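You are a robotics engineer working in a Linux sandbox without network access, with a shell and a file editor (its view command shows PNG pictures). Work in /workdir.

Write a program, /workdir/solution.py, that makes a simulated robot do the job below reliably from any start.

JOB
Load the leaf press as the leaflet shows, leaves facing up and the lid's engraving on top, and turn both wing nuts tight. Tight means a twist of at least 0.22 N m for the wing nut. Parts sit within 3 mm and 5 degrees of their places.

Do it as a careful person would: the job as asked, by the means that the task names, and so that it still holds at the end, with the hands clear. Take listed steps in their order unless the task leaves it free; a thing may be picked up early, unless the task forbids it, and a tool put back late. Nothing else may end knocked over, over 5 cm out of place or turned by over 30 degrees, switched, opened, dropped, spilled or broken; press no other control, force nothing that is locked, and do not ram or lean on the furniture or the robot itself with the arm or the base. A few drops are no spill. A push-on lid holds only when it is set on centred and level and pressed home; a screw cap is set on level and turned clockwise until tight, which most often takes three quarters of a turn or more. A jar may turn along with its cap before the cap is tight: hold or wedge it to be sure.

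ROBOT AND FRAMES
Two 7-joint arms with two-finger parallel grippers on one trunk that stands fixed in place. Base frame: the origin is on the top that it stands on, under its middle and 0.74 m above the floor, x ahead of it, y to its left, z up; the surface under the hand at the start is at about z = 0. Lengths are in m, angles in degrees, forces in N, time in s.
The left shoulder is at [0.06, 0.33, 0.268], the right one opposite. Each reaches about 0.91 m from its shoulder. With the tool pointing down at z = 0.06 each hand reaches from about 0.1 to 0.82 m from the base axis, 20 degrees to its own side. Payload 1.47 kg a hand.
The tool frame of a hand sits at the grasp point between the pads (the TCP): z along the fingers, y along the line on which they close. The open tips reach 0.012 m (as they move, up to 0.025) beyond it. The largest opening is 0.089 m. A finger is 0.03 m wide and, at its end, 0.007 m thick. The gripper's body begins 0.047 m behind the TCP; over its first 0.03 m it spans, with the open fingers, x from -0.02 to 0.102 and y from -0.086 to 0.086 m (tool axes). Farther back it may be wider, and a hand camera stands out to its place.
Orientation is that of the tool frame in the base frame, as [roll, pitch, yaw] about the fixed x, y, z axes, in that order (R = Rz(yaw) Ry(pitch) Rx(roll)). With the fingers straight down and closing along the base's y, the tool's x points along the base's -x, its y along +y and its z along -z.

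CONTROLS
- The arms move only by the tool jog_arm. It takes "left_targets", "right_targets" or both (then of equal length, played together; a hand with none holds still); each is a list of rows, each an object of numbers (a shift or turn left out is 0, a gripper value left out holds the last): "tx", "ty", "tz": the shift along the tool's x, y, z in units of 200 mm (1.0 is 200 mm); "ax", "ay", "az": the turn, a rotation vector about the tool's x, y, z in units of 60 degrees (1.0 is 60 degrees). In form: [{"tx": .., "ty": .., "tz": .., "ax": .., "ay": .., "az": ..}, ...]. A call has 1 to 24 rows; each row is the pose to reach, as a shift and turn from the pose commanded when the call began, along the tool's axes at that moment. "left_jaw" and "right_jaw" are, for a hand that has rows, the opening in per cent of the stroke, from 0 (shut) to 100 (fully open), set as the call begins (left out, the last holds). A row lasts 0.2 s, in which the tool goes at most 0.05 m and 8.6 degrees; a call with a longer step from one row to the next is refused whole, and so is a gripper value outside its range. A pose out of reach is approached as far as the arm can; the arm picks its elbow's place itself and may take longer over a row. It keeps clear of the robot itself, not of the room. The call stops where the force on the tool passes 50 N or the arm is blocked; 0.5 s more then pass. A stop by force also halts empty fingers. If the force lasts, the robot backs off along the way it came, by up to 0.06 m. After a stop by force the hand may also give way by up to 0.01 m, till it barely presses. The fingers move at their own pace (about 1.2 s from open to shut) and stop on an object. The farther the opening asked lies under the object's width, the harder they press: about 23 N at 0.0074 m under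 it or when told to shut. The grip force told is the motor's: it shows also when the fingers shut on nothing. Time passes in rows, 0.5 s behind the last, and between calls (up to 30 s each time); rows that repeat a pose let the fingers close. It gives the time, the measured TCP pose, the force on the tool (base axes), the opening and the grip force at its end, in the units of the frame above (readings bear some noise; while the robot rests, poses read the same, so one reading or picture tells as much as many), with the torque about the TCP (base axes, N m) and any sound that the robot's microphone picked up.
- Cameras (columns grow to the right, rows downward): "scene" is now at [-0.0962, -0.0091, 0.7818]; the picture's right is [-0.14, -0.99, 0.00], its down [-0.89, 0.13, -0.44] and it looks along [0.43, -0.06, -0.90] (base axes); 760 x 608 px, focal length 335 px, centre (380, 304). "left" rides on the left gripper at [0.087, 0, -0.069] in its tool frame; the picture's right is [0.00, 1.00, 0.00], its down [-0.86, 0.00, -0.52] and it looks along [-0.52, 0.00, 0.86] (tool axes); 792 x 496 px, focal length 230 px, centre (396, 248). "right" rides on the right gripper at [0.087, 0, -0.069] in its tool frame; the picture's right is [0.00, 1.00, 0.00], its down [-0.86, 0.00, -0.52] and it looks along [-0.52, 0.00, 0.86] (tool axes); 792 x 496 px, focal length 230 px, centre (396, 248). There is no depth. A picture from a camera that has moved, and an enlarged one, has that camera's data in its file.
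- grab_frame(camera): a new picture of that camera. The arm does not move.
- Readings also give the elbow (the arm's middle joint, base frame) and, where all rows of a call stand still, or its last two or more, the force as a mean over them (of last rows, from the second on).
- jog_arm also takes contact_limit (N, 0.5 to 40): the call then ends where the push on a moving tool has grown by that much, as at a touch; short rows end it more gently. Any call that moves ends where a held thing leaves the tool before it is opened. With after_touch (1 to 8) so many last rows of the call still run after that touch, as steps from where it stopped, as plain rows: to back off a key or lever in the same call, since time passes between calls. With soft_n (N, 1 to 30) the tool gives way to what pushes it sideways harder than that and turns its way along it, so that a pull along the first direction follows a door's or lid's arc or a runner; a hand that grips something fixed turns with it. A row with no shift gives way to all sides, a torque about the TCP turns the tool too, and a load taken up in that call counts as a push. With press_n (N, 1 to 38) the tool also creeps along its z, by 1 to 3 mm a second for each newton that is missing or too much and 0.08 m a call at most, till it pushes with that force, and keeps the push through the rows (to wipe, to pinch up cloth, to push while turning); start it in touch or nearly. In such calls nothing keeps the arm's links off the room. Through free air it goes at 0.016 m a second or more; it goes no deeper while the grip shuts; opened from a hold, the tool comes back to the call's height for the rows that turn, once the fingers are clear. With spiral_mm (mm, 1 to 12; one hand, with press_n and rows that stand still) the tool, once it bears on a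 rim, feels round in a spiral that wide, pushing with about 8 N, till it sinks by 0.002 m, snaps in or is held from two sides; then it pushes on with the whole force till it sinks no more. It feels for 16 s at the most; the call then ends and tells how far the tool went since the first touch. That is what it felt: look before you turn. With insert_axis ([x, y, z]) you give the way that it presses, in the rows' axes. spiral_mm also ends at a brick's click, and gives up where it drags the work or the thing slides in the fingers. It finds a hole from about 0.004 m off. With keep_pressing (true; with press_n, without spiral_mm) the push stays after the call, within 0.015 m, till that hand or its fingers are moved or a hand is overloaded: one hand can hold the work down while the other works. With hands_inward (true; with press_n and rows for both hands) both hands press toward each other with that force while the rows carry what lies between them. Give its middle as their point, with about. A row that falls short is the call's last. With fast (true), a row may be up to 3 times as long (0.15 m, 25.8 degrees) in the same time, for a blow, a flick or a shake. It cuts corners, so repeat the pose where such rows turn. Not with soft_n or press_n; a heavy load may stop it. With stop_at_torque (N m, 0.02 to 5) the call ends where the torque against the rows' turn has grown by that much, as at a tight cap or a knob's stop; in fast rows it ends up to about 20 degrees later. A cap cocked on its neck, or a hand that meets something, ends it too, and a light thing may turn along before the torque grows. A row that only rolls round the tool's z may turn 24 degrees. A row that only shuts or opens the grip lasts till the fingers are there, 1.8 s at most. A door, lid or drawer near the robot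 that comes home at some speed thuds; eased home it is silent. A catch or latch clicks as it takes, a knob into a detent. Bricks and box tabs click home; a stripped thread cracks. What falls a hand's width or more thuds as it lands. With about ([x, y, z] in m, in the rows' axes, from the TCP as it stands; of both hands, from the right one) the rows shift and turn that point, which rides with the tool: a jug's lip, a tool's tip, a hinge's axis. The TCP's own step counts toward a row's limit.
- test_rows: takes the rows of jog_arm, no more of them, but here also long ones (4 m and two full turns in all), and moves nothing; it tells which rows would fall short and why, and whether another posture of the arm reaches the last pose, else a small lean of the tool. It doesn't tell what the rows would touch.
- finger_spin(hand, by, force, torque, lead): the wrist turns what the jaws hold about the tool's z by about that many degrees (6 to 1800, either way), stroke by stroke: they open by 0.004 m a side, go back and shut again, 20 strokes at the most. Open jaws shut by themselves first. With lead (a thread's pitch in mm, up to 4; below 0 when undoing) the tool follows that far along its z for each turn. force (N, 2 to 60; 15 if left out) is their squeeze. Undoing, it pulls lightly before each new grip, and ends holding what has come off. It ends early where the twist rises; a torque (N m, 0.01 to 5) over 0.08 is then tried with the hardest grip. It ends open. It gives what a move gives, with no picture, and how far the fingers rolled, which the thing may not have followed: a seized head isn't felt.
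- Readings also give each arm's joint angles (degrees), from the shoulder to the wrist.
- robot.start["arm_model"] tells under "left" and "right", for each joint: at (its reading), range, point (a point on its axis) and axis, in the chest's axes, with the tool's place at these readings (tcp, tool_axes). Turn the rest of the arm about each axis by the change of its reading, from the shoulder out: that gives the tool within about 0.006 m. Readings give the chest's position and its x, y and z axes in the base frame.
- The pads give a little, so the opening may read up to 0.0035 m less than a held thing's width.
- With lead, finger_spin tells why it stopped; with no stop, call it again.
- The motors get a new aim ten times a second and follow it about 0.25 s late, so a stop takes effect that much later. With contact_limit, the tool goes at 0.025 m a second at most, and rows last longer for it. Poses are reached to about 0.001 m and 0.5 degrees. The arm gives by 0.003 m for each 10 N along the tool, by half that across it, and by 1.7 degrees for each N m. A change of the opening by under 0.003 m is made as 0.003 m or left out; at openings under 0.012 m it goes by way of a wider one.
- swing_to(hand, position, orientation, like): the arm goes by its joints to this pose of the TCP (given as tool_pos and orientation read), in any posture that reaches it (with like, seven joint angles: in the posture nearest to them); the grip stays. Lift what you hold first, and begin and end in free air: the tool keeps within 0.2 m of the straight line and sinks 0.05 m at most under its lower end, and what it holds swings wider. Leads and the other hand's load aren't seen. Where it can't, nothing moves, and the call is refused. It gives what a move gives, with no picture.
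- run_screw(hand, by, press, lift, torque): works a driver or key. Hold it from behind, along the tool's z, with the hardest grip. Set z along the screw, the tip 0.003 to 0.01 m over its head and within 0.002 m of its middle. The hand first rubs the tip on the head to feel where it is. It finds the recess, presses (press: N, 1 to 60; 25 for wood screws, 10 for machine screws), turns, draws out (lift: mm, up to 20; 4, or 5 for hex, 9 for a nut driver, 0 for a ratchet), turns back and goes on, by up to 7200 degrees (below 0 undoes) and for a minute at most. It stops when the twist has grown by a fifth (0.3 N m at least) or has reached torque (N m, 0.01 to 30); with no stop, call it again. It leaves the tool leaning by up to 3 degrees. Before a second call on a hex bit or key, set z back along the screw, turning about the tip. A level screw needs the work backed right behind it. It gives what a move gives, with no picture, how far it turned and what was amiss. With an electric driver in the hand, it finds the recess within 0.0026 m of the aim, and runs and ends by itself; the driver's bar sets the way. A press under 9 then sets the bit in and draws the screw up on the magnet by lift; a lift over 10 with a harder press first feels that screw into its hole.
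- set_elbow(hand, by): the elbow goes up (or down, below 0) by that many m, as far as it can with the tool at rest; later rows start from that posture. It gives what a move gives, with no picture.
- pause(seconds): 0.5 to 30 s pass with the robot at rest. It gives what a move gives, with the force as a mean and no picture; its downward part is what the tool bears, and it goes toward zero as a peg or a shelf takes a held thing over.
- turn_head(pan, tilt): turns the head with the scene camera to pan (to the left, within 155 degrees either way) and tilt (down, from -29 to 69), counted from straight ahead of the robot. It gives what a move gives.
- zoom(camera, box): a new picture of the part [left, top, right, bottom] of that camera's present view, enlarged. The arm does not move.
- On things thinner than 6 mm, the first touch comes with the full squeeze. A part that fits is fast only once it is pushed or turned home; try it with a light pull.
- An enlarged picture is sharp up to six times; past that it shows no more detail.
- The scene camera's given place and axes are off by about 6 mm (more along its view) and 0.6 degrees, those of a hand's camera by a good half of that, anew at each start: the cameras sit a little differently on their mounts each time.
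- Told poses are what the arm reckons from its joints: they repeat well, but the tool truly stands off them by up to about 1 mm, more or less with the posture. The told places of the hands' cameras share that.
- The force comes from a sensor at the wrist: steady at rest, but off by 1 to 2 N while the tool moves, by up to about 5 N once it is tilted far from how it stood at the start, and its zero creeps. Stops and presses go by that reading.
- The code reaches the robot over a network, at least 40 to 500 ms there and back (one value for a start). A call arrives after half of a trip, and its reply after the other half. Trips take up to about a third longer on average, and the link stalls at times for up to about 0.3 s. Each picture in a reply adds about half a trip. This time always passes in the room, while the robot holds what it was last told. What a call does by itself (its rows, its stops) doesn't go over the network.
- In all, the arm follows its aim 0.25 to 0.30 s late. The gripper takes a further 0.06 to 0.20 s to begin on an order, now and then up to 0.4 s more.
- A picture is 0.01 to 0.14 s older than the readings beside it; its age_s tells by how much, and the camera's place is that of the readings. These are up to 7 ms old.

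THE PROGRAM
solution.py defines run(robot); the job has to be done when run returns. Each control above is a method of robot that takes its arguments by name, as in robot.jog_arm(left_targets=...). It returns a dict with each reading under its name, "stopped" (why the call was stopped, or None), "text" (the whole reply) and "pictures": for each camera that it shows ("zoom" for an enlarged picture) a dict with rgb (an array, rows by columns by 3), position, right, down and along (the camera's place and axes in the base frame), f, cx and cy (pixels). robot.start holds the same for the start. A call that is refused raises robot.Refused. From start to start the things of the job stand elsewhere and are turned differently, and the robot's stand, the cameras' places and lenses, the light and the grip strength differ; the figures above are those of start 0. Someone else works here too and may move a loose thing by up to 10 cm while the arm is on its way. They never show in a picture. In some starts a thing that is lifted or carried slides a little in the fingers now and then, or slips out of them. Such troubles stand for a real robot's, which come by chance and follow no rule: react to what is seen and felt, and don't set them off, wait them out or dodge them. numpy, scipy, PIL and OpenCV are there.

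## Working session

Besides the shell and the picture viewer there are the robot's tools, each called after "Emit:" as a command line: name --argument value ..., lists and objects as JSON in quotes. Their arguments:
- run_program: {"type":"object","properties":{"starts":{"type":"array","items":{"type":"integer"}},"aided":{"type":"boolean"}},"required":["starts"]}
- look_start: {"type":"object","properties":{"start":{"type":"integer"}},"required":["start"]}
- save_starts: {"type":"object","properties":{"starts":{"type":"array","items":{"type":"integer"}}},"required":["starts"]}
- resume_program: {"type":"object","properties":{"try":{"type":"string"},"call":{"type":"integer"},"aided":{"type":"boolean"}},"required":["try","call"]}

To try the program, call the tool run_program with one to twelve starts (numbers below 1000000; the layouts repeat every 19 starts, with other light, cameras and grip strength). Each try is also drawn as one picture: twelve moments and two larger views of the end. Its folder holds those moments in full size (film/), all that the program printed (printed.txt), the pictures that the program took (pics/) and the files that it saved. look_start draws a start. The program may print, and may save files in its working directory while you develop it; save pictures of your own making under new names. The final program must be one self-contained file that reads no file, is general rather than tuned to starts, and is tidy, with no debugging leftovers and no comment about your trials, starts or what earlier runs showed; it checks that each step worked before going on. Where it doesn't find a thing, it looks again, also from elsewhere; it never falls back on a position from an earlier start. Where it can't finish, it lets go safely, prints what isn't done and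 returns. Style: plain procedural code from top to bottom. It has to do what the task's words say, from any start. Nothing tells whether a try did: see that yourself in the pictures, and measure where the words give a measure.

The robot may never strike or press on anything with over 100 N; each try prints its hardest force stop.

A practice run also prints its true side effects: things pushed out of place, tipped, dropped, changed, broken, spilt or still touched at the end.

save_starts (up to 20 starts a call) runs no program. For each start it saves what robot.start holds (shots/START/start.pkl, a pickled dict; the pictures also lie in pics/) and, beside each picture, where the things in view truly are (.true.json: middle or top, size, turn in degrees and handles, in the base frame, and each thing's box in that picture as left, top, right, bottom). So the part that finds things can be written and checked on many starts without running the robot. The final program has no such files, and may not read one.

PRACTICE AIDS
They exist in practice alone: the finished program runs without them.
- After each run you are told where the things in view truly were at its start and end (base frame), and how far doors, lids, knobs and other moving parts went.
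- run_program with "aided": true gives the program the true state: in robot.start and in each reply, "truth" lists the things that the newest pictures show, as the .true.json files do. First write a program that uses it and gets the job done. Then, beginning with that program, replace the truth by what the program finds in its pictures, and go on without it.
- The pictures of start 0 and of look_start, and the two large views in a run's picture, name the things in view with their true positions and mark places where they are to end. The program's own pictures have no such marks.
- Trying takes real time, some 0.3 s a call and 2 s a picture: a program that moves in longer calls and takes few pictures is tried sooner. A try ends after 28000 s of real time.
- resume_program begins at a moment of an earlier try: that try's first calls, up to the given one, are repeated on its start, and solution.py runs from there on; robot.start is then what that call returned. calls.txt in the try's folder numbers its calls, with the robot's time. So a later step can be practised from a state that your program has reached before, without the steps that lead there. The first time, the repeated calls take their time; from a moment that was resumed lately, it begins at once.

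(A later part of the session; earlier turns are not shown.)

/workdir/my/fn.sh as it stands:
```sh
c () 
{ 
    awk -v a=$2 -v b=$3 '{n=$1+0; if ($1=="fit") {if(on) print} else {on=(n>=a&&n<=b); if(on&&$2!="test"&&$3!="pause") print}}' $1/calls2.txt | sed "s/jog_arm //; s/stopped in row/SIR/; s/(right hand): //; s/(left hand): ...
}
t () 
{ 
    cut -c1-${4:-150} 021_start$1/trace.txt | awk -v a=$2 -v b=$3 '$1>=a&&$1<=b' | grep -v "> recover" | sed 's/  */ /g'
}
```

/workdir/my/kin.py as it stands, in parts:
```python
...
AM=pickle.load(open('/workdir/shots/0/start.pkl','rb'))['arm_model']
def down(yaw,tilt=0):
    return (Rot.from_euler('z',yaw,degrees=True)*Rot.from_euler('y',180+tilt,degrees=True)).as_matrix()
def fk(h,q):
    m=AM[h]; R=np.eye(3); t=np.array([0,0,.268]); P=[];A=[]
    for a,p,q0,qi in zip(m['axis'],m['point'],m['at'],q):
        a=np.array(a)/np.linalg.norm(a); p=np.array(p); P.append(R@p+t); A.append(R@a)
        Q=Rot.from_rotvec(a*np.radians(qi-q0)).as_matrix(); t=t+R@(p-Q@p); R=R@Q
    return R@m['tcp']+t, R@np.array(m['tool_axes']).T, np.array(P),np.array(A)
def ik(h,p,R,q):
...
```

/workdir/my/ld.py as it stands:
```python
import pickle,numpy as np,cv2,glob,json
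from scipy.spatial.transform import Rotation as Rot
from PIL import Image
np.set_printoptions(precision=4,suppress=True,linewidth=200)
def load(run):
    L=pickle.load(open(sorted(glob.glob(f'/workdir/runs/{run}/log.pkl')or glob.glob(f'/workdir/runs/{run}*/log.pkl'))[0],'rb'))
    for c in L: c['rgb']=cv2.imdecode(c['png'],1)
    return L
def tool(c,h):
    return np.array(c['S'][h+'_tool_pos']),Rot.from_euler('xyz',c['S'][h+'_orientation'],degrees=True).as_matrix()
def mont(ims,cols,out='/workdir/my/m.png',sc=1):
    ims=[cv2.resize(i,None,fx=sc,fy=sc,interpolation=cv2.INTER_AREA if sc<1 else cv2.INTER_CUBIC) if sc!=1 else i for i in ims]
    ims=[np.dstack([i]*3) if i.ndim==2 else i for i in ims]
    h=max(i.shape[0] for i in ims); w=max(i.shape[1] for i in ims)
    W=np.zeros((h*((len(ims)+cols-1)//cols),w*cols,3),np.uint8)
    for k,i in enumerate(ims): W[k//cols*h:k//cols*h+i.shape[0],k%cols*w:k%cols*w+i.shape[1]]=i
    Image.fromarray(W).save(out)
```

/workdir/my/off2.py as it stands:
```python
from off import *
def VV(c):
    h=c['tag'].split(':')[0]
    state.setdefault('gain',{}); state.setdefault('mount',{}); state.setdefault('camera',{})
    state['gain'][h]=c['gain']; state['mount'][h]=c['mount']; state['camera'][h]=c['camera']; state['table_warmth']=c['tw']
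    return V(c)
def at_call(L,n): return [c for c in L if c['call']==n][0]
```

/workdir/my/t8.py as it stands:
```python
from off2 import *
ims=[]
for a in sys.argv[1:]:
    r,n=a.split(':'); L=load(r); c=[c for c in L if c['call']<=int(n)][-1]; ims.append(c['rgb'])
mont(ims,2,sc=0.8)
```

```bash
cd /workdir/runs; . ../my/fn.sh; for s in 5 15; do echo "== $s"; t $s 54 400 140 | grep -v "find_bolt\|measure_held\|slip_over" | head -60; done
```

```text
== 5
 61 112.9 = sightings felt [435, -8, 22]:0.98 [185, -408, 22]:0.97 [435, -28, 60]:0.84 [207, -394, 60]:0.84
 61 112.9 = sightings red [283, -420, 22]:0.97 [295, -404, 60]:0.81
 61 112.9 = sightings yellow [239, 16, 22]:0.94 [257, -6, 60]:0.81
 61 112.9 = sightings green [381, -432, 22]:0.98 [385, -416, 60]:0.84
 61 112.9 = sightings lid [337, 8, 22]:0.57 [345, -14, 60]:0.56
 61 112.9 = sightings washer [220, -170, 20]:0.92 [213, -221, 20]:0.90
 61 112.9 = sightings base [321, -208, 22]:0.78 [331, -212, 60]:0.65 [493, 148, 22]:0.27 [485, 138, 60]:0.25
 67 122.7 = examine r base [ 321.2 -208.8 24. ] yaw 82.7 lean 0.0 | err [0.2 0.2] yaw -0.3 tilt 0 z [0.009, 0.073]
 67 122.7 = sightings nut [216, -168, 12]:269.46 [210, -221, 12]:268.00 [252, -116, 12]:250.70 [471, -170, 12]:200.60 [302, -453, 12]:14
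 79 135.7 = fit_nut score 169 nut [ 255.6 -116.7 15.6] yaw 113.0 lean 90.0 | err [0.6 0.3] yaw 0.0 tilt 90 z [0.009, 0.023]
 79 135.7 = examine r nut [ 255.6 -116.7 15.6] yaw 113.0 lean 90.0 | err [0.6 0.3] yaw 0.0 tilt 90 z [0.009, 0.023]
 91 149.1 = fit_nut score 144 nut [ 473.7 -167.3 8.3] yaw -172.2 lean 85.5 | err [-0.3 -0.3] yaw -0.2 tilt 85 z [-0.006, 0.022]
 91 149.1 = examine r nut [ 473.7 -167.3 8.3] yaw -172.2 lean 85.5 | err [-0.3 -0.3] yaw -0.2 tilt 85 z [-0.006, 0.022]
 95 155.8 = examine r felt [ 187.5 -405.6 27. ] yaw 82.7 lean 0.0 | err [-0.5 0.4] yaw -0.3 tilt 0 z [0.021, 0.027]
 128 160.8 !! examine the left hand can't get where it would look from
 128 160.8 > load_layer 1
 133 173.8 = examine r felt [ 187.9 -405.8 27. ] yaw 82.7 lean 0.0 | err [-0.1 0.2] yaw -0.3 tilt 0 z [0.021, 0.027]
 166 185.8 !! examine the left hand can't get where it would look from
 166 185.8 > load_layer 1
 171 199.0 = examine r felt [ 188. -405.9 27. ] yaw 82.7 lean 0.0 | err [-0. 0.1] yaw -0.3 tilt 0 z [0.021, 0.027]
 204 210.9 !! examine the left hand can't get where it would look from
 204 210.9 > load_layer 1
 209 224.7 = fit_plate merit 0.63
 213 229.0 = examine r felt [ 187.6 -405.8 27. ] yaw 82.7 lean 0.0 | err [-0.4 0.2] yaw -0.3 tilt 0 z [0.021, 0.027]
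 246 240.3 !! examine the left hand can't get where it would look from
 246 240.3 > load_layer 1
 251 253.5 = examine r felt [ 187.7 -405.9 27. ] yaw 82.7 lean 0.0 | err [-0.3 0.1] yaw -0.3 tilt 0 z [0.021, 0.027]
 284 265.3 !! examine the left hand can't get where it would look from
 284 265.3 > load_layer 1
 289 278.3 = examine r felt [ 187.8 -405.7 27. ] yaw 82.7 lean 0.0 | err [-0.2 0.3] yaw -0.3 tilt 0 z [0.021, 0.027]
 322 290.1 !! examine the left hand can't get where it would look from
 322 290.1 > load_layer 1
 327 303.2 = examine r felt [ 187.9 -405.9 27. ] yaw 82.7 lean 0.0 | err [-0.1 0.1] yaw -0.3 tilt 0 z [0.021, 0.027]
 360 315.2 !! examine the left hand can't get where it would look from
 360 315.2 END real 915 cpu 25
== 15
 61 116.7 = sightings felt [437, 94, 22]:0.98 [193, -312, 22]:0.94 [435, 72, 60]:0.86 [215, -298, 60]:0.82
 61 116.7 = sightings red [291, -320, 22]:0.97 [303, -306, 60]:0.82
 61 116.7 = sightings yellow [239, 114, 22]:0.95 [257, 92, 60]:0.84
 61 116.7 = sightings green [389, -332, 22]:0.97 [393, -316, 60]:0.81
 61 116.7 = sightings lid [345, 86, 60]:0.58 [337, 108, 22]:0.58
 61 116.7 = sightings washer [223, -72, 20]:0.95 [218, -124, 20]:0.93
 61 116.7 = sightings base [379, -162, 22]:0.53 [385, -160, 60]:0.44 [493, 248, 22]:0.28 [483, 240, 60]:0.26 [439, 204, 22]:0.20
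 67 128.2 = examine r base [ 375.5 -162. 24. ] yaw 7.9 lean 0.0 | err [-0.5 0. ] yaw -0.1 tilt 0 z [0.009, 0.073]
 67 128.2 = sightings nut [219, -71, 12]:267.33 [214, -124, 12]:264.96 [364, -49, 12]:244.28 [374, -11, 12]:241.09 [263, 143, 12]:148.98
 79 142.2 = fit_nut score 169 nut [364.8 -48.3 15.6] yaw 178.6 lean 90.0 | err [-0.2 0.7] yaw 0.6 tilt 90 z [0.009, 0.023]
 79 142.2 = examine r nut [364.8 -48.3 15.6] yaw 178.6 lean 90.0 | err [-0.2 0.7] yaw 0.6 tilt 90 z [0.009, 0.023]
 91 155.1 = fit_nut score 170 nut [374.4 -15.1 15.6] yaw -19.6 lean 90.0 | err [-0.6 -0.1] yaw 0.4 tilt 90 z [0.009, 0.023]
 91 155.1 = examine r nut [374.4 -15.1 15.6] yaw -19.6 lean 90.0 | err [-0.6 -0.1] yaw 0.4 tilt 90 z [0.009, 0.023]
 103 168.2 = fit_nut score 170 nut [365. -48.2 15.6] yaw 178.4 lean 90.0 | err [0. 0.8] yaw 0.4 tilt 90 z [0.009, 0.023]
 103 168.2 = examine r nut [365. -48.2 15.6] yaw 178.4 lean 90.0 | err [0. 0.8] yaw 0.4 tilt 90 z [0.009, 0.023]
 103 168.2 > move_nut nut
 109 183.7 = pick r nut [ 9.1 0. 19.8] yaw -182 lean 0 o 0.018 g 27.7
 110 183.7 = low_carry 0.047
 118 199.9 > move_press base base
 126 211.5 = examine r base [ 375.2 -162.6 24. ] yaw 7.9 lean 0.0 | err [-0.8 -0.6] yaw -0.1 tilt 0 z [0.009, 0.073]
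 133 225.4 = pick r base [-0.1 -0. 10.6] yaw -172 lean 0 o 0.054 g 18.9
 134 225.4 = low_carry 0.053
 148 244.1 = examine r base [ 296.7 -105.7 24. ] yaw 83.9 lean 0.0 | err [-0.3 0.3] yaw -0.1 tilt 0 z [0.009, 0.073]
 166 275.3 = examine l felt [ 196.2 -310. 27. ] yaw 83.7 lean 0.0 | err [ 0.2 -1. ] yaw -0.3 tilt 0 z [0.021, 0.027]
 177 291.0 = examine r felt [ 194.7 -308.3 27. ] yaw 83.8 lean 0.0 | err [-1.3 0.7] yaw -0.2 tilt 0 z [0.021, 0.027]
 200 308.8 = examine l felt [ 196. -309.8 27. ] yaw 83.7 lean 0.0 | err [ 0. -0.8] yaw -0.3 tilt 0 z [0.021, 0.027]
 237 328.9 = examine r felt [ 194.8 -308.4 27. ] yaw 83.8 lean 0.0 | err [-1.2 0.6] yaw -0.2 tilt 0 z [0.021, 0.027]
 256 349.1 = pick r felt [ 0.5 -0. 19.5] yaw 84 lean 24 o 0.0497 g 3.0
 259 354.3 REFUSED jog_arm row 1 steps farther than a row can; nothing moved
 259 354.3 !! load_layer jog_arm was refused: row 1 steps farther than a row can; nothing moved
 267 370.6 > load_layer 1
 285 393.8 = examine l felt [ 194.7 -310.5 27. ] yaw 83.8 lean 0.0 | err [-0.3 -0.5] yaw -0.2 tilt 0 z [0.021, 0.027]
 296 409.4 = examine r felt [ 193.9 -309.1 27. ] yaw 83.9 lean 0.0 | err [-1.1 0.9] yaw -0.1 tilt 0 z [0.021, 0.027]
 318 427.0 = examine l felt [ 194.9 -310.4 27. ] yaw 83.8 lean 0.0 | err [-0.1 -0.4] yaw -0.2 tilt 0 z [0.021, 0.027]
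 355 447.0 = examine r felt [ 194.1 -309.4 27. ] yaw 83.9 lean 0.0 | err [-0.9 0.6] yaw -0.1 tilt 0 z [0.021, 0.027]
 373 454.2 = examine r base [ 296.3 -105.2 24. ] yaw 83.9 lean 0.0 | err [-0.7 0.8] yaw -0.1 tilt 0 z [0.009, 0.073]
 379 471.7 = pick r felt [ 0.4 0. 20.5] yaw 84 lean 24 o 0.0497 g 3.0
 382 477.2 REFUSED jog_arm row 1 steps farther than a row can; nothing moved
 382 477.2 !! load_layer jog_arm was refused: row 1 steps farther than a row can; nothing moved
 390 493.5 > load_layer 1
```

```bash
cd /workdir/my; cat kin.py | head -60; cat tab.py; python - <<'E'
import json,glob,numpy as np
for s in range(19):
    T={}
    for f in glob.glob(f'/workdir/shots/{s}/**/*.true.json',recursive=True):
        d=json.load(open(f)); d=d if isinstance(d,list) else d.get('things',d)
        for u in d: T[(u['name'],tuple(u['centre']))]=u
    R=np.array([.06,-.33]);L=np.array([.06,.33])
    o=f"{s:2d} "
    for (n,c),u in T.items():
        c=np.array(c)
        if 'wing nut' in n: o+=f" nut({c[0]:.3f},{c[1]:.3f}) rR{np.hypot(*(c[:2]-R)):.2f} rL{np.hypot(*(c[:2]-L)):.2f} t{u['tilt']}|"
    P=[(np.hypot(*(np.array(c[:2])-R)),n) for (n,c) in T if 'felt' in n or 'blotter' in n or 'lid' in n]
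    b=[c for (n,c) in T if 'base' in n]
    print(o, 'plate rR %.2f %s'%min(P), 'base',b and b[0][:2])
E
```

```text
import pickle,numpy as np
from scipy.spatial.transform import Rotation as Rot
np.set_printoptions(precision=3,suppress=True,linewidth=200)
AM=pickle.load(open('/workdir/shots/0/start.pkl','rb'))['arm_model']
def down(yaw,tilt=0):
    return (Rot.from_euler('z',yaw,degrees=True)*Rot.from_euler('y',180+tilt,degrees=True)).as_matrix()
def fk(h,q):
    m=AM[h]; R=np.eye(3); t=np.array([0,0,.268]); P=[];A=[]
    for a,p,q0,qi in zip(m['axis'],m['point'],m['at'],q):
        a=np.array(a)/np.linalg.norm(a); p=np.array(p); P.append(R@p+t); A.append(R@a)
        Q=Rot.from_rotvec(a*np.radians(qi-q0)).as_matrix(); t=t+R@(p-Q@p); R=R@Q
    return R@m['tcp']+t, R@np.array(m['tool_axes']).T, np.array(P),np.array(A)
def ik(h,p,R,q):
    q=np.array(q,float); lo,hi=np.array(AM[h]['range']).T
    for i in range(150):
        pp,RR,P,A=fk(h,q); e=np.r_[p-pp,.2*Rot.from_matrix(R@RR.T).as_rotvec()]
        if np.linalg.norm(e)<2e-4: return q
        J=np.vstack([np.cross(A,pp-P).T,.2*A.T]); free=np.ones(7)
        for k in range(3):
            Jf=J*free; dq=np.degrees(Jf.T@np.linalg.solve(Jf@Jf.T+1e-4*np.eye(6),e)); dq*=min(1,12/abs(dq).max())
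            b=(q+dq>hi-3)|(q+dq<lo+3)
            if not b.any(): break
            free[b]=0
        q=np.clip(q+dq,lo+3,hi-3)
if __name__=='__main__':
    print(fk('right',[41.3,-3.7,2.6,159.7,0.4,24.1,-46.6])[:2])
    for r in(.24,.22,.2,.18,.16,.14,.12):
        p=np.array([.06+r,-.33,.045])
        for nm,s in(('norm',[0,-10,0,160,0,30,-90]),('flip',[0,-10,0,165,170,-20,90]),('sideA',[70,-90,-85,160,-85,90,-120]),('sideB',[-70,-90,85,160,85,90,-60]),('midA',[40,-45,-50,170,-50,50,-100])):
            q=ik('right',p,down(-90),s)
            if q is not None: print(r,nm,q.round(),'elbow',fk('right',q)[2][3],'wrist',fk('right',q)[2][5])
    for yaw in (0,45,90,135,180,-135,-90,-45):
      for s in ([0,0,0,130,0,-40,0],[0,10,0,120,80,90,0],[0,10,0,120,-80,90,0],[0,10,0,120,170,130,0],[0,10,0,120,80,90,120],[0,10,0,120,-80,90,-120],[0,10,0,120,80,90,-120],[0,10,0,120,-80,90,120]):
        q=ik('right',np.array([.32,-.1,.09]),down(yaw,-80),s)
        if q is not None: print('horiz',yaw,q.round(),'elbow',fk('right',q)[2][3],'wrist',fk('right',q)[2][5])
    print(down(0,-80))
import json,glob,pickle,sys
for s in map(int,sys.argv[1:]):
    seen={}
    for c in ['scene','left','right']:
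        for t in json.load(open(f'shots/{s}/pics/000_{c}.true.json'))['things']:
            seen[(t['name'],tuple(t['centre']))]=t
    st=pickle.load(open(f'shots/{s}/start.pkl','rb'))
    print('==',s,st['left_tool_pos'],st['right_tool_pos'],st['head pan, tilt'],st['pictures']['scene']['position'], st['chest position'])
    for t in seen.values():
        if t['name'].startswith('letter'): continue
        print('  %-20s'%t['name'],t['centre'],t['yaw'],t['tilt'],t['foot_top_z'], t['size'] if s<3 else '')
 0  nut(0.345,-0.117) rR0.36 rL0.53 t90| nut(0.128,-0.040) rR0.30 rL0.38 t90| plate rR 0.17 felt pad base (0.406, -0.109)
 1  nut(0.395,-0.166) rR0.37 rL0.60 t90| nut(0.181,-0.278) rR0.13 rL0.62 t90| plate rR 0.17 felt pad base (0.322, -0.189)
 2  nut(0.466,0.015) rR0.53 rL0.51 t90| nut(0.483,-0.061) rR0.50 rL0.58 t95| plate rR 0.17 felt pad base (0.117, -0.138)
 3  nut(0.244,-0.162) rR0.25 rL0.53 t90| nut(0.134,-0.031) rR0.31 rL0.37 t90| plate rR 0.19 felt pad base (0.392, -0.175)
 4  nut(0.383,-0.002) rR0.46 rL0.46 t90| nut(0.134,-0.095) rR0.25 rL0.43 t90| plate rR 0.19 felt pad base (0.409, -0.11)
 5  nut(0.255,-0.117) rR0.29 rL0.49 t90| nut(0.474,-0.167) rR0.44 rL0.65 t85| plate rR 0.15 felt pad base (0.321, -0.209)
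 6  nut(0.139,0.055) rR0.39 rL0.29 t90| nut(0.153,-0.031) rR0.31 rL0.37 t90| plate rR 0.17 felt pad base (0.374, -0.071)
 7  nut(0.135,-0.036) rR0.30 rL0.37 t90| nut(0.160,0.125) rR0.47 rL0.23 t90| plate rR 0.17 felt pad base (0.408, -0.125)
 8  nut(0.168,-0.214) rR0.16 rL0.55 t112| nut(0.467,-0.165) rR0.44 rL0.64 t117| plate rR 0.18 felt pad base (0.363, -0.124)
 9  nut(0.151,0.045) rR0.39 rL0.30 t90| nut(0.486,-0.114) rR0.48 rL0.62 t128| plate rR 0.17 felt pad base (0.361, -0.146)
10  nut(0.412,-0.004) rR0.48 rL0.49 t90| nut(0.297,0.002) rR0.41 rL0.40 t90| plate rR 0.17 felt pad base (0.391, -0.127)
11  nut(0.132,-0.001) rR0.34 rL0.34 t90| nut(0.450,-0.020) rR0.50 rL0.52 t90| plate rR 0.17 felt pad base (0.354, -0.076)
12  nut(0.148,-0.063) rR0.28 rL0.40 t90| nut(0.139,-0.161) rR0.19 rL0.50 t90| plate rR 0.18 felt pad base (0.404, -0.135)
13  nut(0.154,-0.022) rR0.32 rL0.36 t90| nut(0.152,-0.272) rR0.11 rL0.61 t90| plate rR 0.18 felt pad base (0.401, -0.124)
14  nut(0.465,-0.164) rR0.44 rL0.64 t90| nut(0.171,-0.306) rR0.11 rL0.65 t138| plate rR 0.17 felt pad base (0.339, -0.107)
15  nut(0.375,-0.015) rR0.45 rL0.47 t90| nut(0.365,-0.049) rR0.41 rL0.49 t90| plate rR 0.14 felt pad base (0.376, -0.162)
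16  nut(0.491,-0.195) rR0.45 rL0.68 t117| nut(0.392,-0.108) rR0.40 rL0.55 t90| plate rR 0.17 felt pad base (0.121, -0.133)
17  nut(0.144,-0.451) rR0.15 rL0.79 t90| nut(0.143,-0.515) rR0.20 rL0.85 t90| plate rR 0.25 felt pad base (0.4, -0.261)
18  nut(0.309,-0.260) rR0.26 rL0.64 t90| nut(0.109,-0.231) rR0.11 rL0.56 t90| plate rR 0.13 felt pad base (0.349, -0.153)
```

```bash
cd /workdir/runs; . ../my/fn.sh; for s in 8; do echo "== $s"; t $s 600 1400 140 | grep -v "find_bolt\|measure_held\|slip_over\|= examine . nut" | head -50; done; echo == 14;  t 14 54 400 170 | grep -v "find_bolt\|measure_held\|slip_over\|= examine . nut" | head -30
```

```text
== 8
 600 971.5 STOP stopped in row 9 (left hand): the torque grew by the amount asked; the commanded pose is now the measured one
 600 971.5 > tighten left
 605 976.4 = tighten True
 607 979.0 = run_down {0: np.float64(2191.6026179962687)}
 607 979.0 > load_nut 1
 612 983.0 = examine l base [ 366.1 -125.9 24. ] yaw 77.7 lean 0.0 | err [0.1 0.1] yaw -0.3 tilt 0 z [0.009, 0.073]
 612 983.0 > fetch_nut left
 629 996.1 = fit_nut score 147 nut [ 166.9 -214.3 7.6] yaw -27.0 lean 95.0 | err [ 0.9 -1.3] yaw -0.0 tilt 99 z [-0.005, 0.02]
 629 996.1 > tip_over left nut
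 629 996.1 = tip_over False
 629 996.1 > move_nut nut
 650 1009.5 !! move_nut neither hand can get at a wing nut
 650 1009.5 > load_nut 1
 655 1016.6 = examine l base [ 366. -126.2 24. ] yaw 77.7 lean 0.0 | err [-0. -0.2] yaw -0.3 tilt 0 z [0.009, 0.073]
 655 1016.6 > fetch_nut left
 673 1030.0 = fit_nut score 147 nut [ 166.7 -214.4 7.5] yaw -27.1 lean 95.8 | err [ 0.7 -1.4] yaw -0.1 tilt 99 z [-0.005, 0.02]
 673 1030.0 > tip_over left nut
 673 1030.0 = tip_over False
 673 1030.0 > move_nut nut
 690 1040.4 !! move_nut neither hand can get at a wing nut
 690 1040.4 > load_nut 1
 695 1047.4 = examine l base [ 366. -125.9 24. ] yaw 77.7 lean 0.0 | err [0. 0.1] yaw -0.3 tilt 0 z [0.009, 0.073]
 695 1047.4 > fetch_nut left
 713 1060.7 = fit_nut score 147 nut [ 166.6 -214.4 7.4] yaw -27.2 lean 95.8 | err [ 0.6 -1.4] yaw -0.2 tilt 99 z [-0.005, 0.02]
 713 1060.7 > tip_over left nut
 713 1060.7 = tip_over False
 713 1060.7 > move_nut nut
 730 1071.3 !! move_nut neither hand can get at a wing nut
 730 1071.3 > load_nut 1
 735 1078.4 = examine l base [ 366. -126. 24.] yaw 77.7 lean 0.0 | err [-0. -0.] yaw -0.3 tilt 0 z [0.009, 0.073]
 735 1078.4 > fetch_nut left
 753 1091.9 = fit_nut score 147 nut [ 166.4 -214.4 7. ] yaw -26.6 lean 95.4 | err [ 0.4 -1.4] yaw 0.4 tilt 99 z [-0.005, 0.02]
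 753 1091.9 > tip_over left nut
 754 1091.9 = tip_over False
 754 1091.9 > move_nut nut
 765 1102.3 !! move_nut neither hand can get at a wing nut
 765 1102.3 > load_nut 1
 770 1109.1 = examine l base [ 366. -125.8 24. ] yaw 77.7 lean 0.0 | err [0. 0.2] yaw -0.3 tilt 0 z [0.009, 0.073]
 770 1109.1 > fetch_nut left
 788 1122.7 = fit_nut score 147 nut [ 166.8 -214.1 7.3] yaw -27.0 lean 94.7 | err [ 0.8 -1.1] yaw 0.0 tilt 99 z [-0.005, 0.02]
 788 1122.7 > tip_over left nut
 788 1122.7 = tip_over False
 788 1122.7 > move_nut nut
 809 1133.5 !! move_nut neither hand can get at a wing nut
 809 1133.5 > load_nut 1
 814 1140.6 = examine l base [ 366.1 -126.2 24. ] yaw 77.7 lean 0.0 | err [ 0.1 -0.2] yaw -0.3 tilt 0 z [0.009, 0.073]
 814 1140.6 > fetch_nut left
 832 1154.0 = fit_nut score 147 nut [ 166.6 -214.2 7.4] yaw -26.7 lean 95.5 | err [ 0.6 -1.2] yaw 0.3 tilt 99 z [-0.005, 0.02]
 832 1154.0 > tip_over left nut
 832 1154.0 = tip_over False
== 14
 61 125.0 = sightings felt [426, 108, 22]:0.98 [230, -322, 22]:0.96 [426, 86, 60]:0.87 [248, -306, 60]:0.87
 61 125.0 = sightings red [330, -320, 22]:0.98 [338, -304, 60]:0.86
 61 125.0 = sightings yellow [228, 108, 22]:0.97 [246, 86, 60]:0.84
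 61 125.0 = sightings green [428, -318, 22]:0.99 [428, -304, 60]:0.84
 61 125.0 = sightings lid [326, 112, 22]:0.61 [334, 90, 60]:0.61
 61 125.0 = sightings washer [233, -133, 20]:0.89 [233, -80, 20]:0.86
 61 125.0 = sightings base [338, -104, 22]:0.78 [346, -106, 60]:0.66 [482, 242, 60]:0.22 [182, 250, 60]:0.20 [504, 246, 22]:0.18
 67 137.6 = examine r base [ 339.1 -106.9 24. ] yaw 90.3 lean 0.0 | err [0.1 0.1] yaw 0.3 tilt 0 z [0.009, 0.073]
 67 137.6 = sightings nut [229, -79, 12]:275.12 [230, -133, 12]:273.36 [465, -162, 12]:245.51 [175, -304, 12]:157.31 [352, -350, 12]:147.86
 79 154.3 = fit_nut score 170 nut [ 465.7 -164.5 15.6] yaw 49.5 lean 90.0 | err [ 0.7 -0.5] yaw 0.5 tilt 90 z [0.009, 0.023]
 122 202.4 = fit_nut score 68 nut [ 172.2 -305.1 8. ] yaw 109.7 lean 149.9 | err [1.2 0.9] yaw -1.3 tilt 138 z [-0.003, 0.02]
 122 202.4 !! examine the nut isn't where it was
 137 228.9 = fit_nut score 61 nut [ 350.8 -341.9 21.9] yaw 115.5 lean 149.6 | err [179.8 -35.9] yaw 4.5 tilt 138 z [-0.003, 0.02]
 137 228.9 !! examine the nut isn't where it was
 149 243.6 = fit_nut score 69 nut [ 404.3 -293.3 25.9] yaw 134.7 lean 83.1 | err [ -60.7 -129.3] yaw 85.7 tilt 90 z [0.009, 0.023]
 149 243.6 !! examine the nut isn't where it was
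 160 267.9 = sightings nut [229, -83, 12]:293.12 [230, -136, 12]:276.59 [465, -165, 12]:249.70 [175, -303, 12]:218.00 [352, -355, 12]:147.90
 202 299.5 = fit_nut score 67 nut [ 172. -305.1 7.5] yaw 109.6 lean 149.5 | err [1. 0.9] yaw -1.4 tilt 138 z [-0.003, 0.02]
 202 299.5 !! examine the nut isn't where it was
 217 326.3 = fit_nut score 70 nut [ 354.4 -342.8 25.9] yaw -136.9 lean 83.3 | err [183.4 -36.8] yaw -67.9 tilt 138 z [-0.003, 0.02]
 217 326.3 !! examine the nut isn't where it was
 229 343.1 = fit_nut score 66 nut [ 306.8 -294.4 25.9] yaw -170.1 lean 89.5 | err [135.8 11.6] yaw 78.9 tilt 138 z [-0.003, 0.02]
 229 343.1 !! examine the nut isn't where it was
 237 350.6 = sightings nut [233, -81, 12]:293.13 [233, -134, 12]:288.08 [467, -164, 12]:242.71 [175, -303, 12]:150.13 [357, -353, 12]:138.70
 281 390.4 = fit_nut score 67 nut [ 172. -305.4 7.5] yaw -70.2 lean 149.6 | err [1. 0.6] yaw -1.2 tilt 138 z [-0.003, 0.02]
 281 390.4 !! examine the nut isn't where it was
 296 416.6 = fit_nut score 57 nut [ 351.4 -341.9 22.1] yaw -69.7 lean 155.4 | err [180.4 -35.9] yaw -0.7 tilt 138 z [-0.003, 0.02]
 296 416.6 !! examine the nut isn't where it was
 308 432.8 = fit_nut score 65 nut [ 306.6 -343.7 24.7] yaw 49.8 lean 73.4 | err [135.6 -37.7] yaw -61.2 tilt 138 z [-0.003, 0.02]
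 308 432.8 !! examine the nut isn't where it was
```

```bash
cd /workdir/my; cat off.py; grep -n "^6[2-4][0-9] " ../runs/021_start8/calls2.txt | cut -c1-260 | sed -n 1,34p; python t8.py 021_start8:629 021_start8:621 021_start14:122 021_start14:108
```

```text
import sys,glob,time
from ld import *
src=''.join(open(f).read() for f in sorted(glob.glob('/workdir/my/parts/*.py')))
exec(compile(src,'sol','exec'))
def setup(L):
    state.update(gain={h:np.ones(3) for h in SIDE},camera={h:np.array([.0868,0,-.0695]) for h in SIDE},mount={h:np.zeros(6) for h in SIDE})
    for h in SIDE:
        cs=[c for c in L if c['tag']==h+':survey']
        if cs: balance_colours(V(cs[0]))
def V(c):
    state.update({k:v for k,v in c['S'].items()}); v=make_view(c['tag'].split(':')[0],c); v['tag']=c['tag']; v['S']=c['S']; return v
def u8(p): return np.clip(np.nan_to_num(p),0,255).astype('u1')
import pickle
def cal(s):
    L=load(f'013_start{s}'); setup(L); M=pickle.load(open('/workdir/my/mounts.pkl','rb'))
    for h in SIDE: state['mount'][h]=M[s,h]
    return L
def nutsets(s):
    L=cal(s); T=[t for t in L[0]['all'] if t['name']=='wing nut']
    vs=[V(c) for c in L if c['tag'].endswith('z:nut')]
    for k in(0,3):
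        g=vs[k:k+3]
        yield g,min(T,key=lambda t:np.linalg.norm(project(g[0],np.array(t['centre']))-[396,248]))
598:621 test left left hand would fall short: row 1, 2 (row 1: the arm would meet the other arm; short by 0.075 m and 16.0 degrees; no clear posture reaches the last pose from here; it does with the tool turned by [0.0
599:622 test left left hand would fall short: row 1, 2 (row 1: the arm would meet the other arm; short by 0.02 m and 7.0 degrees; no clear posture reaches the last pose from here; it does with the tool turned by [-11.0
600:623 test left left hand would fall short: row 1, 2, 3 (row 1: the arm would meet the other arm; short by 0.006 m and 4.0 degrees; no clear posture reaches the last pose from here; it does with the tool turned by [-
601:624 test left left hand would fall short: row 1, 2 (row 1: the arm would meet the other arm; short by 0.049 m and 0.0 degrees; no clear posture reaches the last pose from here)
602:625 test left left hand would fall short: row 2, 3 (row 2: the arm would meet the other arm; short by 0.055 m and 31.0 degrees; another posture of the arm reaches the last pose)
603:626 test left every row is in reach
604:627 994.7 jog_arm left n11 {} [244.1, -233.8, 190.9] [179.9, -0.3, -119.8] F[0.0, 0.6, 0.0] T0.02 o0.0459 g0.1 J[-76, -32, 138, 88, 23, 68, -62]  
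605:628 996.1 pause left n0 {} [244.1, -233.7, 191.0] [179.9, -0.3, -119.8] F[-0.1, 0.6, 0.1] T0.03 o0.0459 g0.0 J[-76, -32, 138, 88, 23, 68, -62]  
606:630 test left left hand would fall short: row 1, 2, 3 (row 1: the arm would meet the other arm; short by 0.039 m and 22.0 degrees; no clear posture reaches the last pose from here; it does with the tool turned by [
607:631 test left left hand would fall short: row 1, 2, 3 (row 1: the arm would meet the other arm; short by 0.037 m and 22.0 degrees; no clear posture reaches the last pose from here; it does with the tool turned by [
608:632 test left left hand would fall short: row 1, 2, 3 (row 1: the arm would meet the other arm; short by 0.035 m and 22.0 degrees; no clear posture reaches the last pose from here; it does with the tool turned by [
609:633 test left left hand would fall short: row 2, 3, 4 (row 2: the arm would meet the other arm; short by 0.03 m and 38.0 degrees; no clear posture reaches the last pose from here; it does with the tool turned by [-
610:634 test left left hand would fall short: row 2, 3, 4 (row 2: the arm would meet the other arm; short by 0.036 m and 42.0 degrees; no clear posture reaches the last pose from here; it does with the tool turned by [
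611:635 test left left hand would fall short: row 2, 3, 4 (row 2: the arm would meet the other arm; short by 0.033 m and 40.0 degrees; no clear posture reaches the last pose from here; it does with the tool turned by [
612:636 test left left hand would fall short: row 2, 3, 4 (row 2: the arm would meet the other arm; short by 0.031 m and 38.0 degrees; no clear posture reaches the last pose from here; it does with the tool turned by [
613:637 test left left hand would fall short: row 1, 2, 3 (row 1: the arm would meet the other arm; short by 0.04 m and 22.0 degrees; no clear posture reaches the last pose from here; it does with the tool turned by [-
614:638 test left left hand would fall short: row 2, 3, 4 (row 2: the arm would meet the other arm; short by 0.034 m and 41.0 degrees; no clear posture reaches the last pose from here; it does with the tool turned by [
615:639 1002.2 jog_arm left n15 {} [436.6, 202.9, 277.8] [179.9, 0.0, -102.5] F[-0.1, 0.1, -0.2] T0.03 o0.0459 g0.0 J[-97, 29, 126, 124, -23, 76, -63]  
616:640 1005.6 jog_arm left n14 {} [300.6, 420.1, 339.6] [-179.9, 0.0, -90.1] F[0.1, 0.5, 0.0] T0.03 o0.0459 g0.1 J[-131, 64, 145, 132, -32, 104, -67]  
617:641 1009.5 swing_to left n0 {} [300.2, 419.8, 339.9] [179.9, 0.3, -89.9] F[0.1, 0.3, -0.1] T0.02 o0.0459 g0.0 J[-18, -44, -1, 135, -1, 89, -109]  
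618:642 test right right hand would fall short: row 6 (row 6: joint 2, 4 at its end (1 is at the shoulder); short by 0.082 m and 0.0 degrees; another posture of the arm reaches the last pose)
619:643 test right right hand would fall short: row 5, 6 (row 5: joint 2, 4 at its end (1 is at the shoulder); short by 0.031 m and 6.0 degrees; no clear posture reaches the last pose from here; it does with the tool tu
620:644 test right right hand would fall short: row 6 (row 6: joint 2, 4 at its end (1 is at the shoulder); short by 0.085 m and 0.0 degrees; another posture of the arm reaches the last pose)
621:645 test right right hand would fall short: row 5, 6 (row 5: joint 2, 4 at its end (1 is at the shoulder); short by 0.032 m and 6.0 degrees; no clear posture reaches the last pose from here; it does with the tool tu
622:646 test right right hand would fall short: row 6 (row 6: joint 2, 4 at its end (1 is at the shoulder); short by 0.087 m and 0.0 degrees; another posture of the arm reaches the last pose)
623:647 test right right hand would fall short: row 5, 6 (row 5: joint 2, 4 at its end (1 is at the shoulder); short by 0.032 m and 6.0 degrees; no clear posture reaches the last pose from here; it does with the tool tu
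624:648 test right right hand would fall short: row 4, 5, 6 (row 4: joint 2, 4 at its end (1 is at the shoulder); short by 0.011 m and 2.0 degrees; no clear posture reaches the last pose from here; it does with the tool
625:649 test right right hand would fall short: row 6 (row 6: joint 2, 4 at its end (1 is at the shoulder); short by 0.09 m and 0.0 degrees; another posture of the arm reaches the last pose)
```

View /workdir/my/m.png

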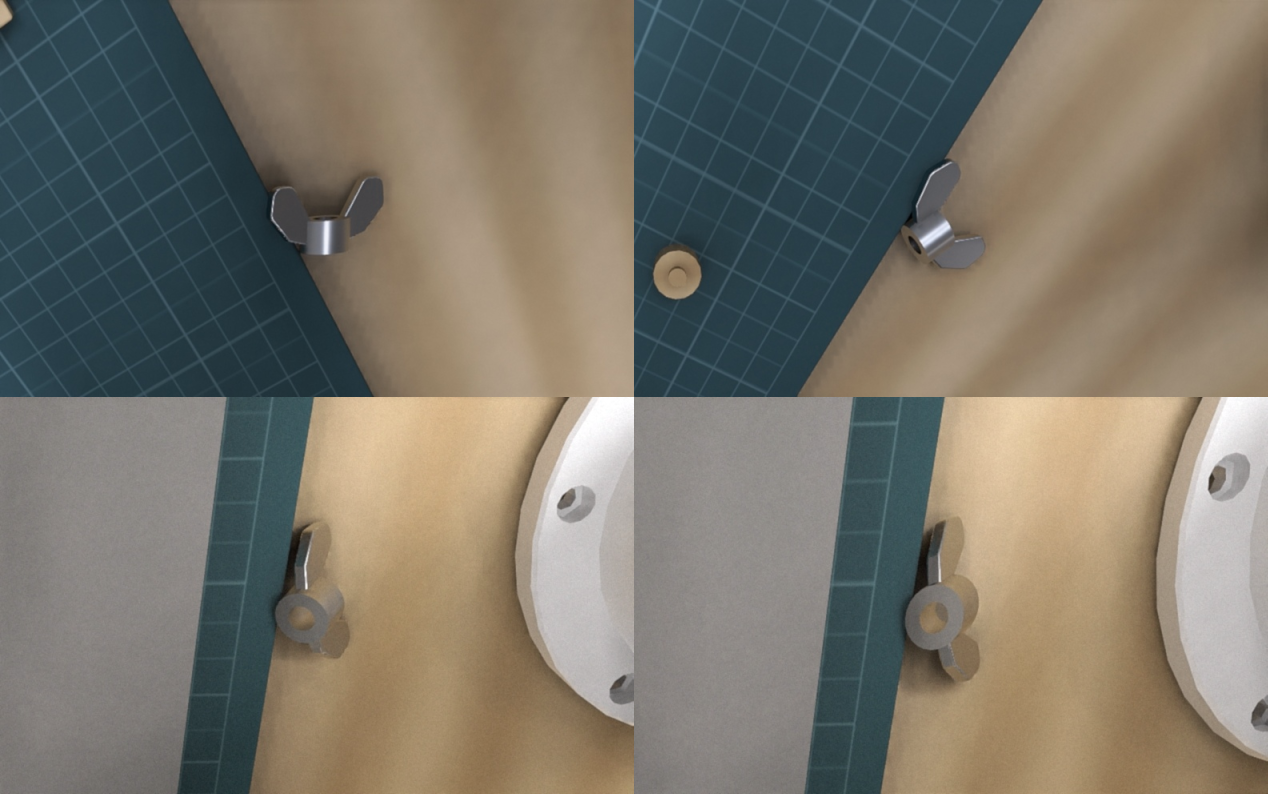

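```bash
cd /workdir/my; python - <<'E'
from kin import *
print(AM['right']['range'])
for p in ([.2,-.68,.34],[.25,-.78,.25],[.22,-.8,.3],[.2,-.62,.2],[.2,-.68,.25],[.3,-.6,.25],[.2,-.68,.3]):
  for yaw in (-90,90):
    b=np.degrees(np.arctan2(p[1]+.33,p[0]-.06))
    for nm,s in (('norm',[-b,-10,0,130,0,60,0]),('flip',[-b,10,0,140,170,-40,0])):
        q=ik('right',np.array(p),down(yaw),s)
        if q is not None: print(p,yaw,nm,q.round(),'elbow',fk('right',q)[2][3])
for r in (.08,.1,.12,.15,.2,.3,.4,.5,.55,.6):
  for z in (.04,.13,.2):
    q=ik('right',np.array([.06+r,-.33,z]),down(180),[0,10,0,140,170,-40,170])
    print(r,z,None if q is None else q.round())
E
```

```text
[[-175.0, 175.0], [-116.0, 118.0], [-175.0, 175.0], [-3.0, 181.0], [-175.0, 175.0], [-95.0, 178.0], [-175.0, 175.0]]
[0.2, -0.68, 0.34] -90 norm [ 60. -92. -35. 109. -68. 142. -92.] elbow [-0.063 -0.599  0.3  ]
[0.2, -0.68, 0.34] -90 flip [  58.  -23. -105.   87.  158.  -87.   43.] elbow [ 0.036 -0.463  0.533]
[0.2, -0.68, 0.34] 90 norm [ 20. -54. -54. 115. -42. 101.  62.] elbow [-0.13  -0.445  0.466]
[0.2, -0.68, 0.34] 90 flip [  55.  -33.  -90.   89.  147.  -91. -126.] elbow [ 0.011 -0.49   0.514]
[0.25, -0.78, 0.25] -90 norm [  52.  -83.  -61.  103.  -76.  116. -109.] elbow [-0.079 -0.586  0.327]
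[0.25, -0.78, 0.25] -90 flip [  86.  -45. -124.   66.  144.  -86.   46.] elbow [ 0.089 -0.559  0.456]
[0.25, -0.78, 0.25] 90 norm [ 36. -35. -86. 108. -36.  78.  50.] elbow [-0.044 -0.471  0.509]
[0.25, -0.78, 0.25] 90 flip [  82.  -50. -111.   67.  135.  -90. -129.] elbow [ 0.076 -0.57   0.443]
[0.22, -0.8, 0.3] -90 norm [  63.  -91.  -45.   94.  -87.  135. -112.] elbow [-0.042 -0.608  0.302]
[0.22, -0.8, 0.3] 90 norm [ 40. -53. -75.  97. -51.  98.  55.] elbow [-0.08  -0.515  0.454]
[0.2, -0.62, 0.2] -90 norm [ 34. -97. -55. 140. -67. 118. -93.] elbow [-0.161 -0.529  0.261]
[0.2, -0.62, 0.2] -90 flip [  44.  -10. -101.  119.  169.  -59.   38.] elbow [ 0.053 -0.408  0.555]
[0.2, -0.62, 0.2] 90 norm [  0. -51. -54. 145. -40.  75.  61.] elbow [-0.147 -0.374  0.478]
[0.2, -0.62, 0.2] 90 flip [ 47. -57. -73. 126. 126. -84. -94.] elbow [-0.064 -0.539  0.44 ]
[0.2, -0.68, 0.25] -90 norm [  48. -100.  -46.  123.  -72.  132.  -96.] elbow [-0.108 -0.575  0.252]
[0.2, -0.68, 0.25] -90 flip [  57.  -22. -109.  101.  158.  -72.   44.] elbow [ 0.032 -0.464  0.533]
[0.2, -0.68, 0.25] 90 norm [ 16. -55. -61. 128. -46.  88.  62.] elbow [-0.146 -0.435  0.455]
[0.2, -0.68, 0.25] 90 flip [  54.  -56.  -76.  107.  126.  -92. -105.] elbow [-0.04  -0.551  0.441]
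[0.3, -0.6, 0.25] -90 norm [ 31. -54. -58. 131. -44.  86. -99.] elbow [-0.108 -0.481  0.462]
[0.3, -0.6, 0.25] -90 flip [  73.  -18. -108.  105.  162.  -70.   60.] elbow [ 0.076 -0.444  0.542]
[0.3, -0.6, 0.25] 90 norm [ -8. -27. -35. 134. -16.  69.  56.] elbow [-0.039 -0.346  0.549]
[0.3, -0.6, 0.25] 90 flip [  70.  -21. -103.  105.  159.  -71. -116.] elbow [ 0.069 -0.454  0.539]
[0.2, -0.68, 0.3] -90 norm [ 55. -96. -40. 116. -70. 138. -93.] elbow [-0.083 -0.591  0.276]
[0.2, -0.68, 0.3] -90 flip [  56.  -22. -106.   94.  158.  -80.   43.] elbow [ 0.033 -0.461  0.534]
[0.2, -0.68, 0.3] 90 norm [ 18. -55. -56. 121. -43.  95.  62.] elbow [-0.14  -0.441  0.459]
[0.2, -0.68, 0.3] 90 flip [  53.  -45.  -80.   98.  136.  -92. -114.] elbow [-0.019 -0.522  0.481]
0.08 0.04 None
0.08 0.13 None
0.08 0.2 None
0.1 0.04 None
0.1 0.13 None
0.1 0.2 None
0.12 0.04 None
0.12 0.13 None
0.12 0.2 None
0.15 0.04 None
0.15 0.13 None
0.15 0.2 None
0.2 0.04 None
0.2 0.13 None
0.2 0.2 None
0.3 0.04 None
0.3 0.13 None
0.3 0.2 None
0.4 0.04 None
0.4 0.13 None
0.4 0.2 None
0.5 0.04 None
0.5 0.13 None
0.5 0.2 None
0.55 0.04 None
0.55 0.13 None
0.55 0.2 None
0.6 0.04 None
0.6 0.13 None
0.6 0.2 None/workdir/my/kin.py:20: RuntimeWarning: divide by zero encountered in scalar divide
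  Jf=J*free; dq=np.degrees(Jf.T@np.linalg.solve(Jf@Jf.T+1e-4*np.eye(6),e)); dq*=min(1,12/abs(dq).max())
```

View /workdir/runs/021_start17/film.png

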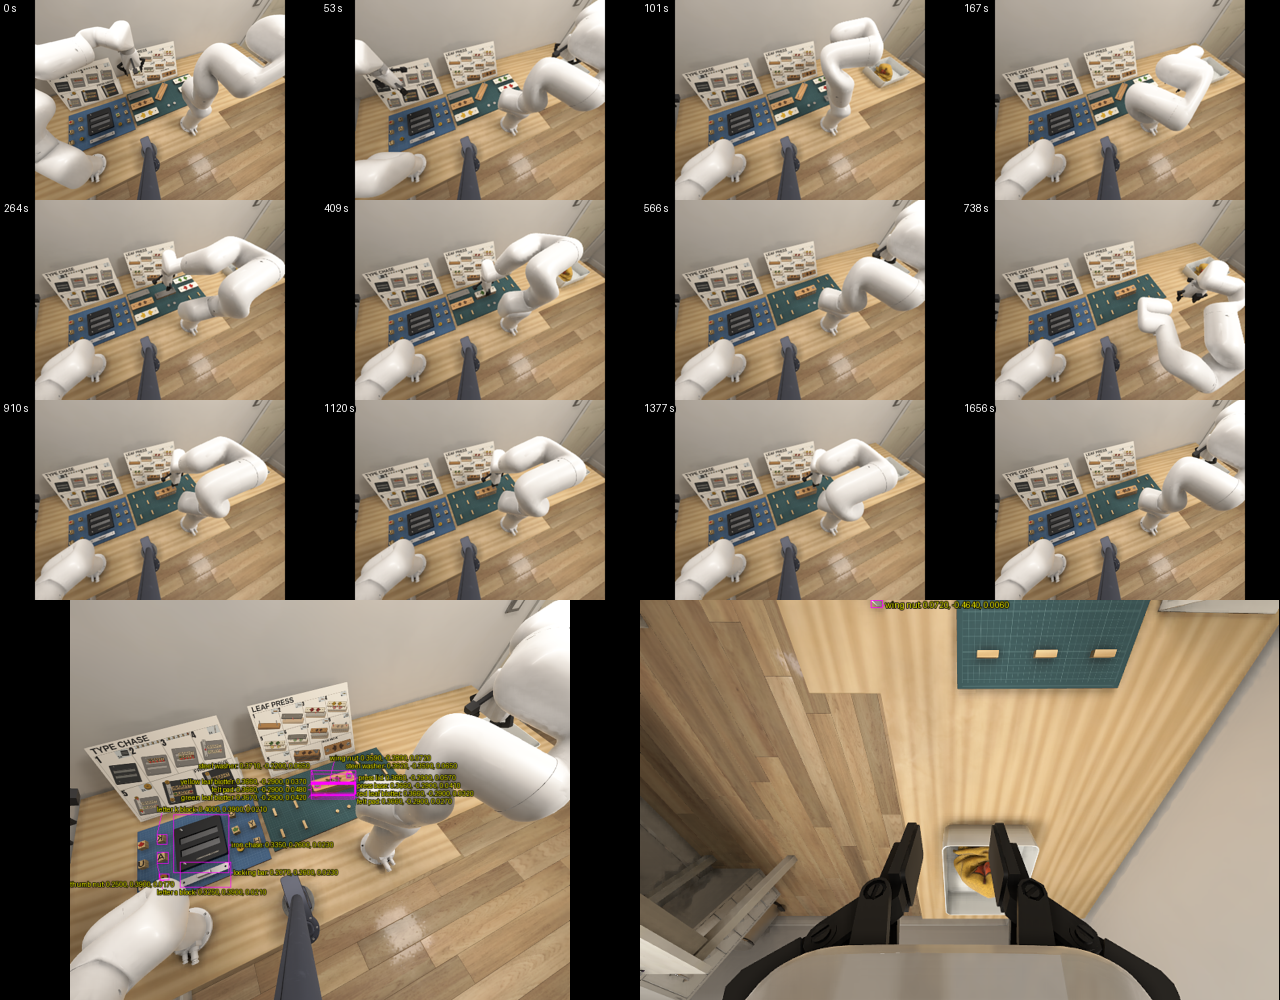

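```bash
cd /workdir/my; python - <<'E' 2>/dev/null
from kin import *
for p in ([.2,-.68,.34],[.25,-.78,.25],[.22,-.8,.3],[.2,-.62,.2],[.2,-.68,.25],[.3,-.6,.25]):
  for yaw in (-90,):
    b=np.degrees(np.arctan2(p[1]+.33,p[0]-.06))
    for nm,s in (('norm',[b,-10,0,130,0,60,0]),('flip',[b,10,0,140,170,-40,0])):
        q=ik('right',np.array(p),down(yaw),s)
        if q is not None: print(p,yaw,nm,q.round(),'elbow',fk('right',q)[2][3])
for r in (.08,.1,.12,.15,.2,.3,.4,.5,.55,.6):
  o=[]
  for z in (.04,.13,.2):
    q=ik('right',np.array([.06+r,-.33,z]),down(90),[0,10,0,140,170,-40,-90])
    o.append(None if q is None else q.round().astype(int).tolist())
  print(r,*o)
E
```

```text
[0.2, -0.68, 0.34] -90 norm [ -49.  -21.  -15.  118.   -5.   82. -153.] elbow [ 0.013 -0.297  0.56 ]
[0.2, -0.68, 0.34] -90 flip [-114.   17.   59.   86.  166.  -85.   36.] elbow [ 0.057 -0.448  0.541]
[0.25, -0.78, 0.25] -90 norm [ -62.    3.   -5.  110.    0.   67. -157.] elbow [ 0.087 -0.391  0.558]
[0.25, -0.78, 0.25] -90 flip [-78.  37.  21.  64. 167. -81.  31.] elbow [ 0.123 -0.536  0.473]
[0.22, -0.8, 0.3] -90 norm [ -66.    3.   -5.  101.    0.   75. -161.] elbow [ 0.084 -0.395  0.558]
[0.2, -0.62, 0.2] -90 norm [ -45.  -29.  -18.  148.  -10.   61. -146.] elbow [-0.021 -0.272  0.549]
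[0.2, -0.62, 0.2] -90 flip [-135.    9.   77.  119.  170.  -59.   37.] elbow [ 0.056 -0.406  0.556]
[0.2, -0.68, 0.25] -90 norm [ -51.  -19.  -15.  132.   -6.   67. -153.] elbow [ 0.018 -0.3    0.561]
[0.2, -0.68, 0.25] -90 flip [-107.   14.   47.  101.  169.  -70.   33.] elbow [ 0.065 -0.444  0.543]
[0.3, -0.6, 0.25] -90 norm [ -32.  -23.  -14.  135.   -6.   67. -133.] elbow [-0.002 -0.306  0.558]
[0.3, -0.6, 0.25] -90 flip [-98.  12.  58. 105. 169. -69.  53.] elbow [ 0.091 -0.426  0.548]
0.08 [19, -24, -11, 177, 170, -27, -72] [22, -46, -10, 170, 171, -55, -70] [30, -53, -11, 162, 171, -71, -64]
0.1 [18, -19, -12, 173, 171, -26, -75] [20, -39, -11, 167, 172, -52, -73] [24, -47, -11, 159, 172, -67, -70]
0.12 [26, -15, -20, 169, 168, -25, -72] [21, -34, -13, 164, 171, -50, -73] [22, -41, -11, 156, 172, -65, -73]
0.15 [29, -9, -25, 163, 171, -25, -78] [25, -27, -17, 159, 170, -47, -74] [24, -34, -14, 151, 171, -62, -74]
0.2 [-78, 4, 81, 153, 172, -26, -79] [28, -16, -23, 149, 171, -45, -78] [27, -23, -19, 143, 171, -59, -77]
0.3 [-19, 16, 23, 133, 168, -32, -77] [-56, 8, 60, 129, 171, -47, -79] [-97, 9, 103, 124, 169, -59, -77]
0.4 [-8, 31, 12, 109, 171, -41, -82] [-18, 23, 23, 106, 169, -53, -80] [-26, 19, 33, 100, 168, -64, -79]
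0.5 [-6, 48, 10, 78, 171, -54, -83] [-7, 42, 12, 74, 171, -65, -84] [-8, 40, 14, 67, 171, -75, -84]
0.55 [-4, 62, 9, 54, 171, -65, -85] [-4, 57, 11, 47, 170, -76, -86] None
0.6 None None None
```

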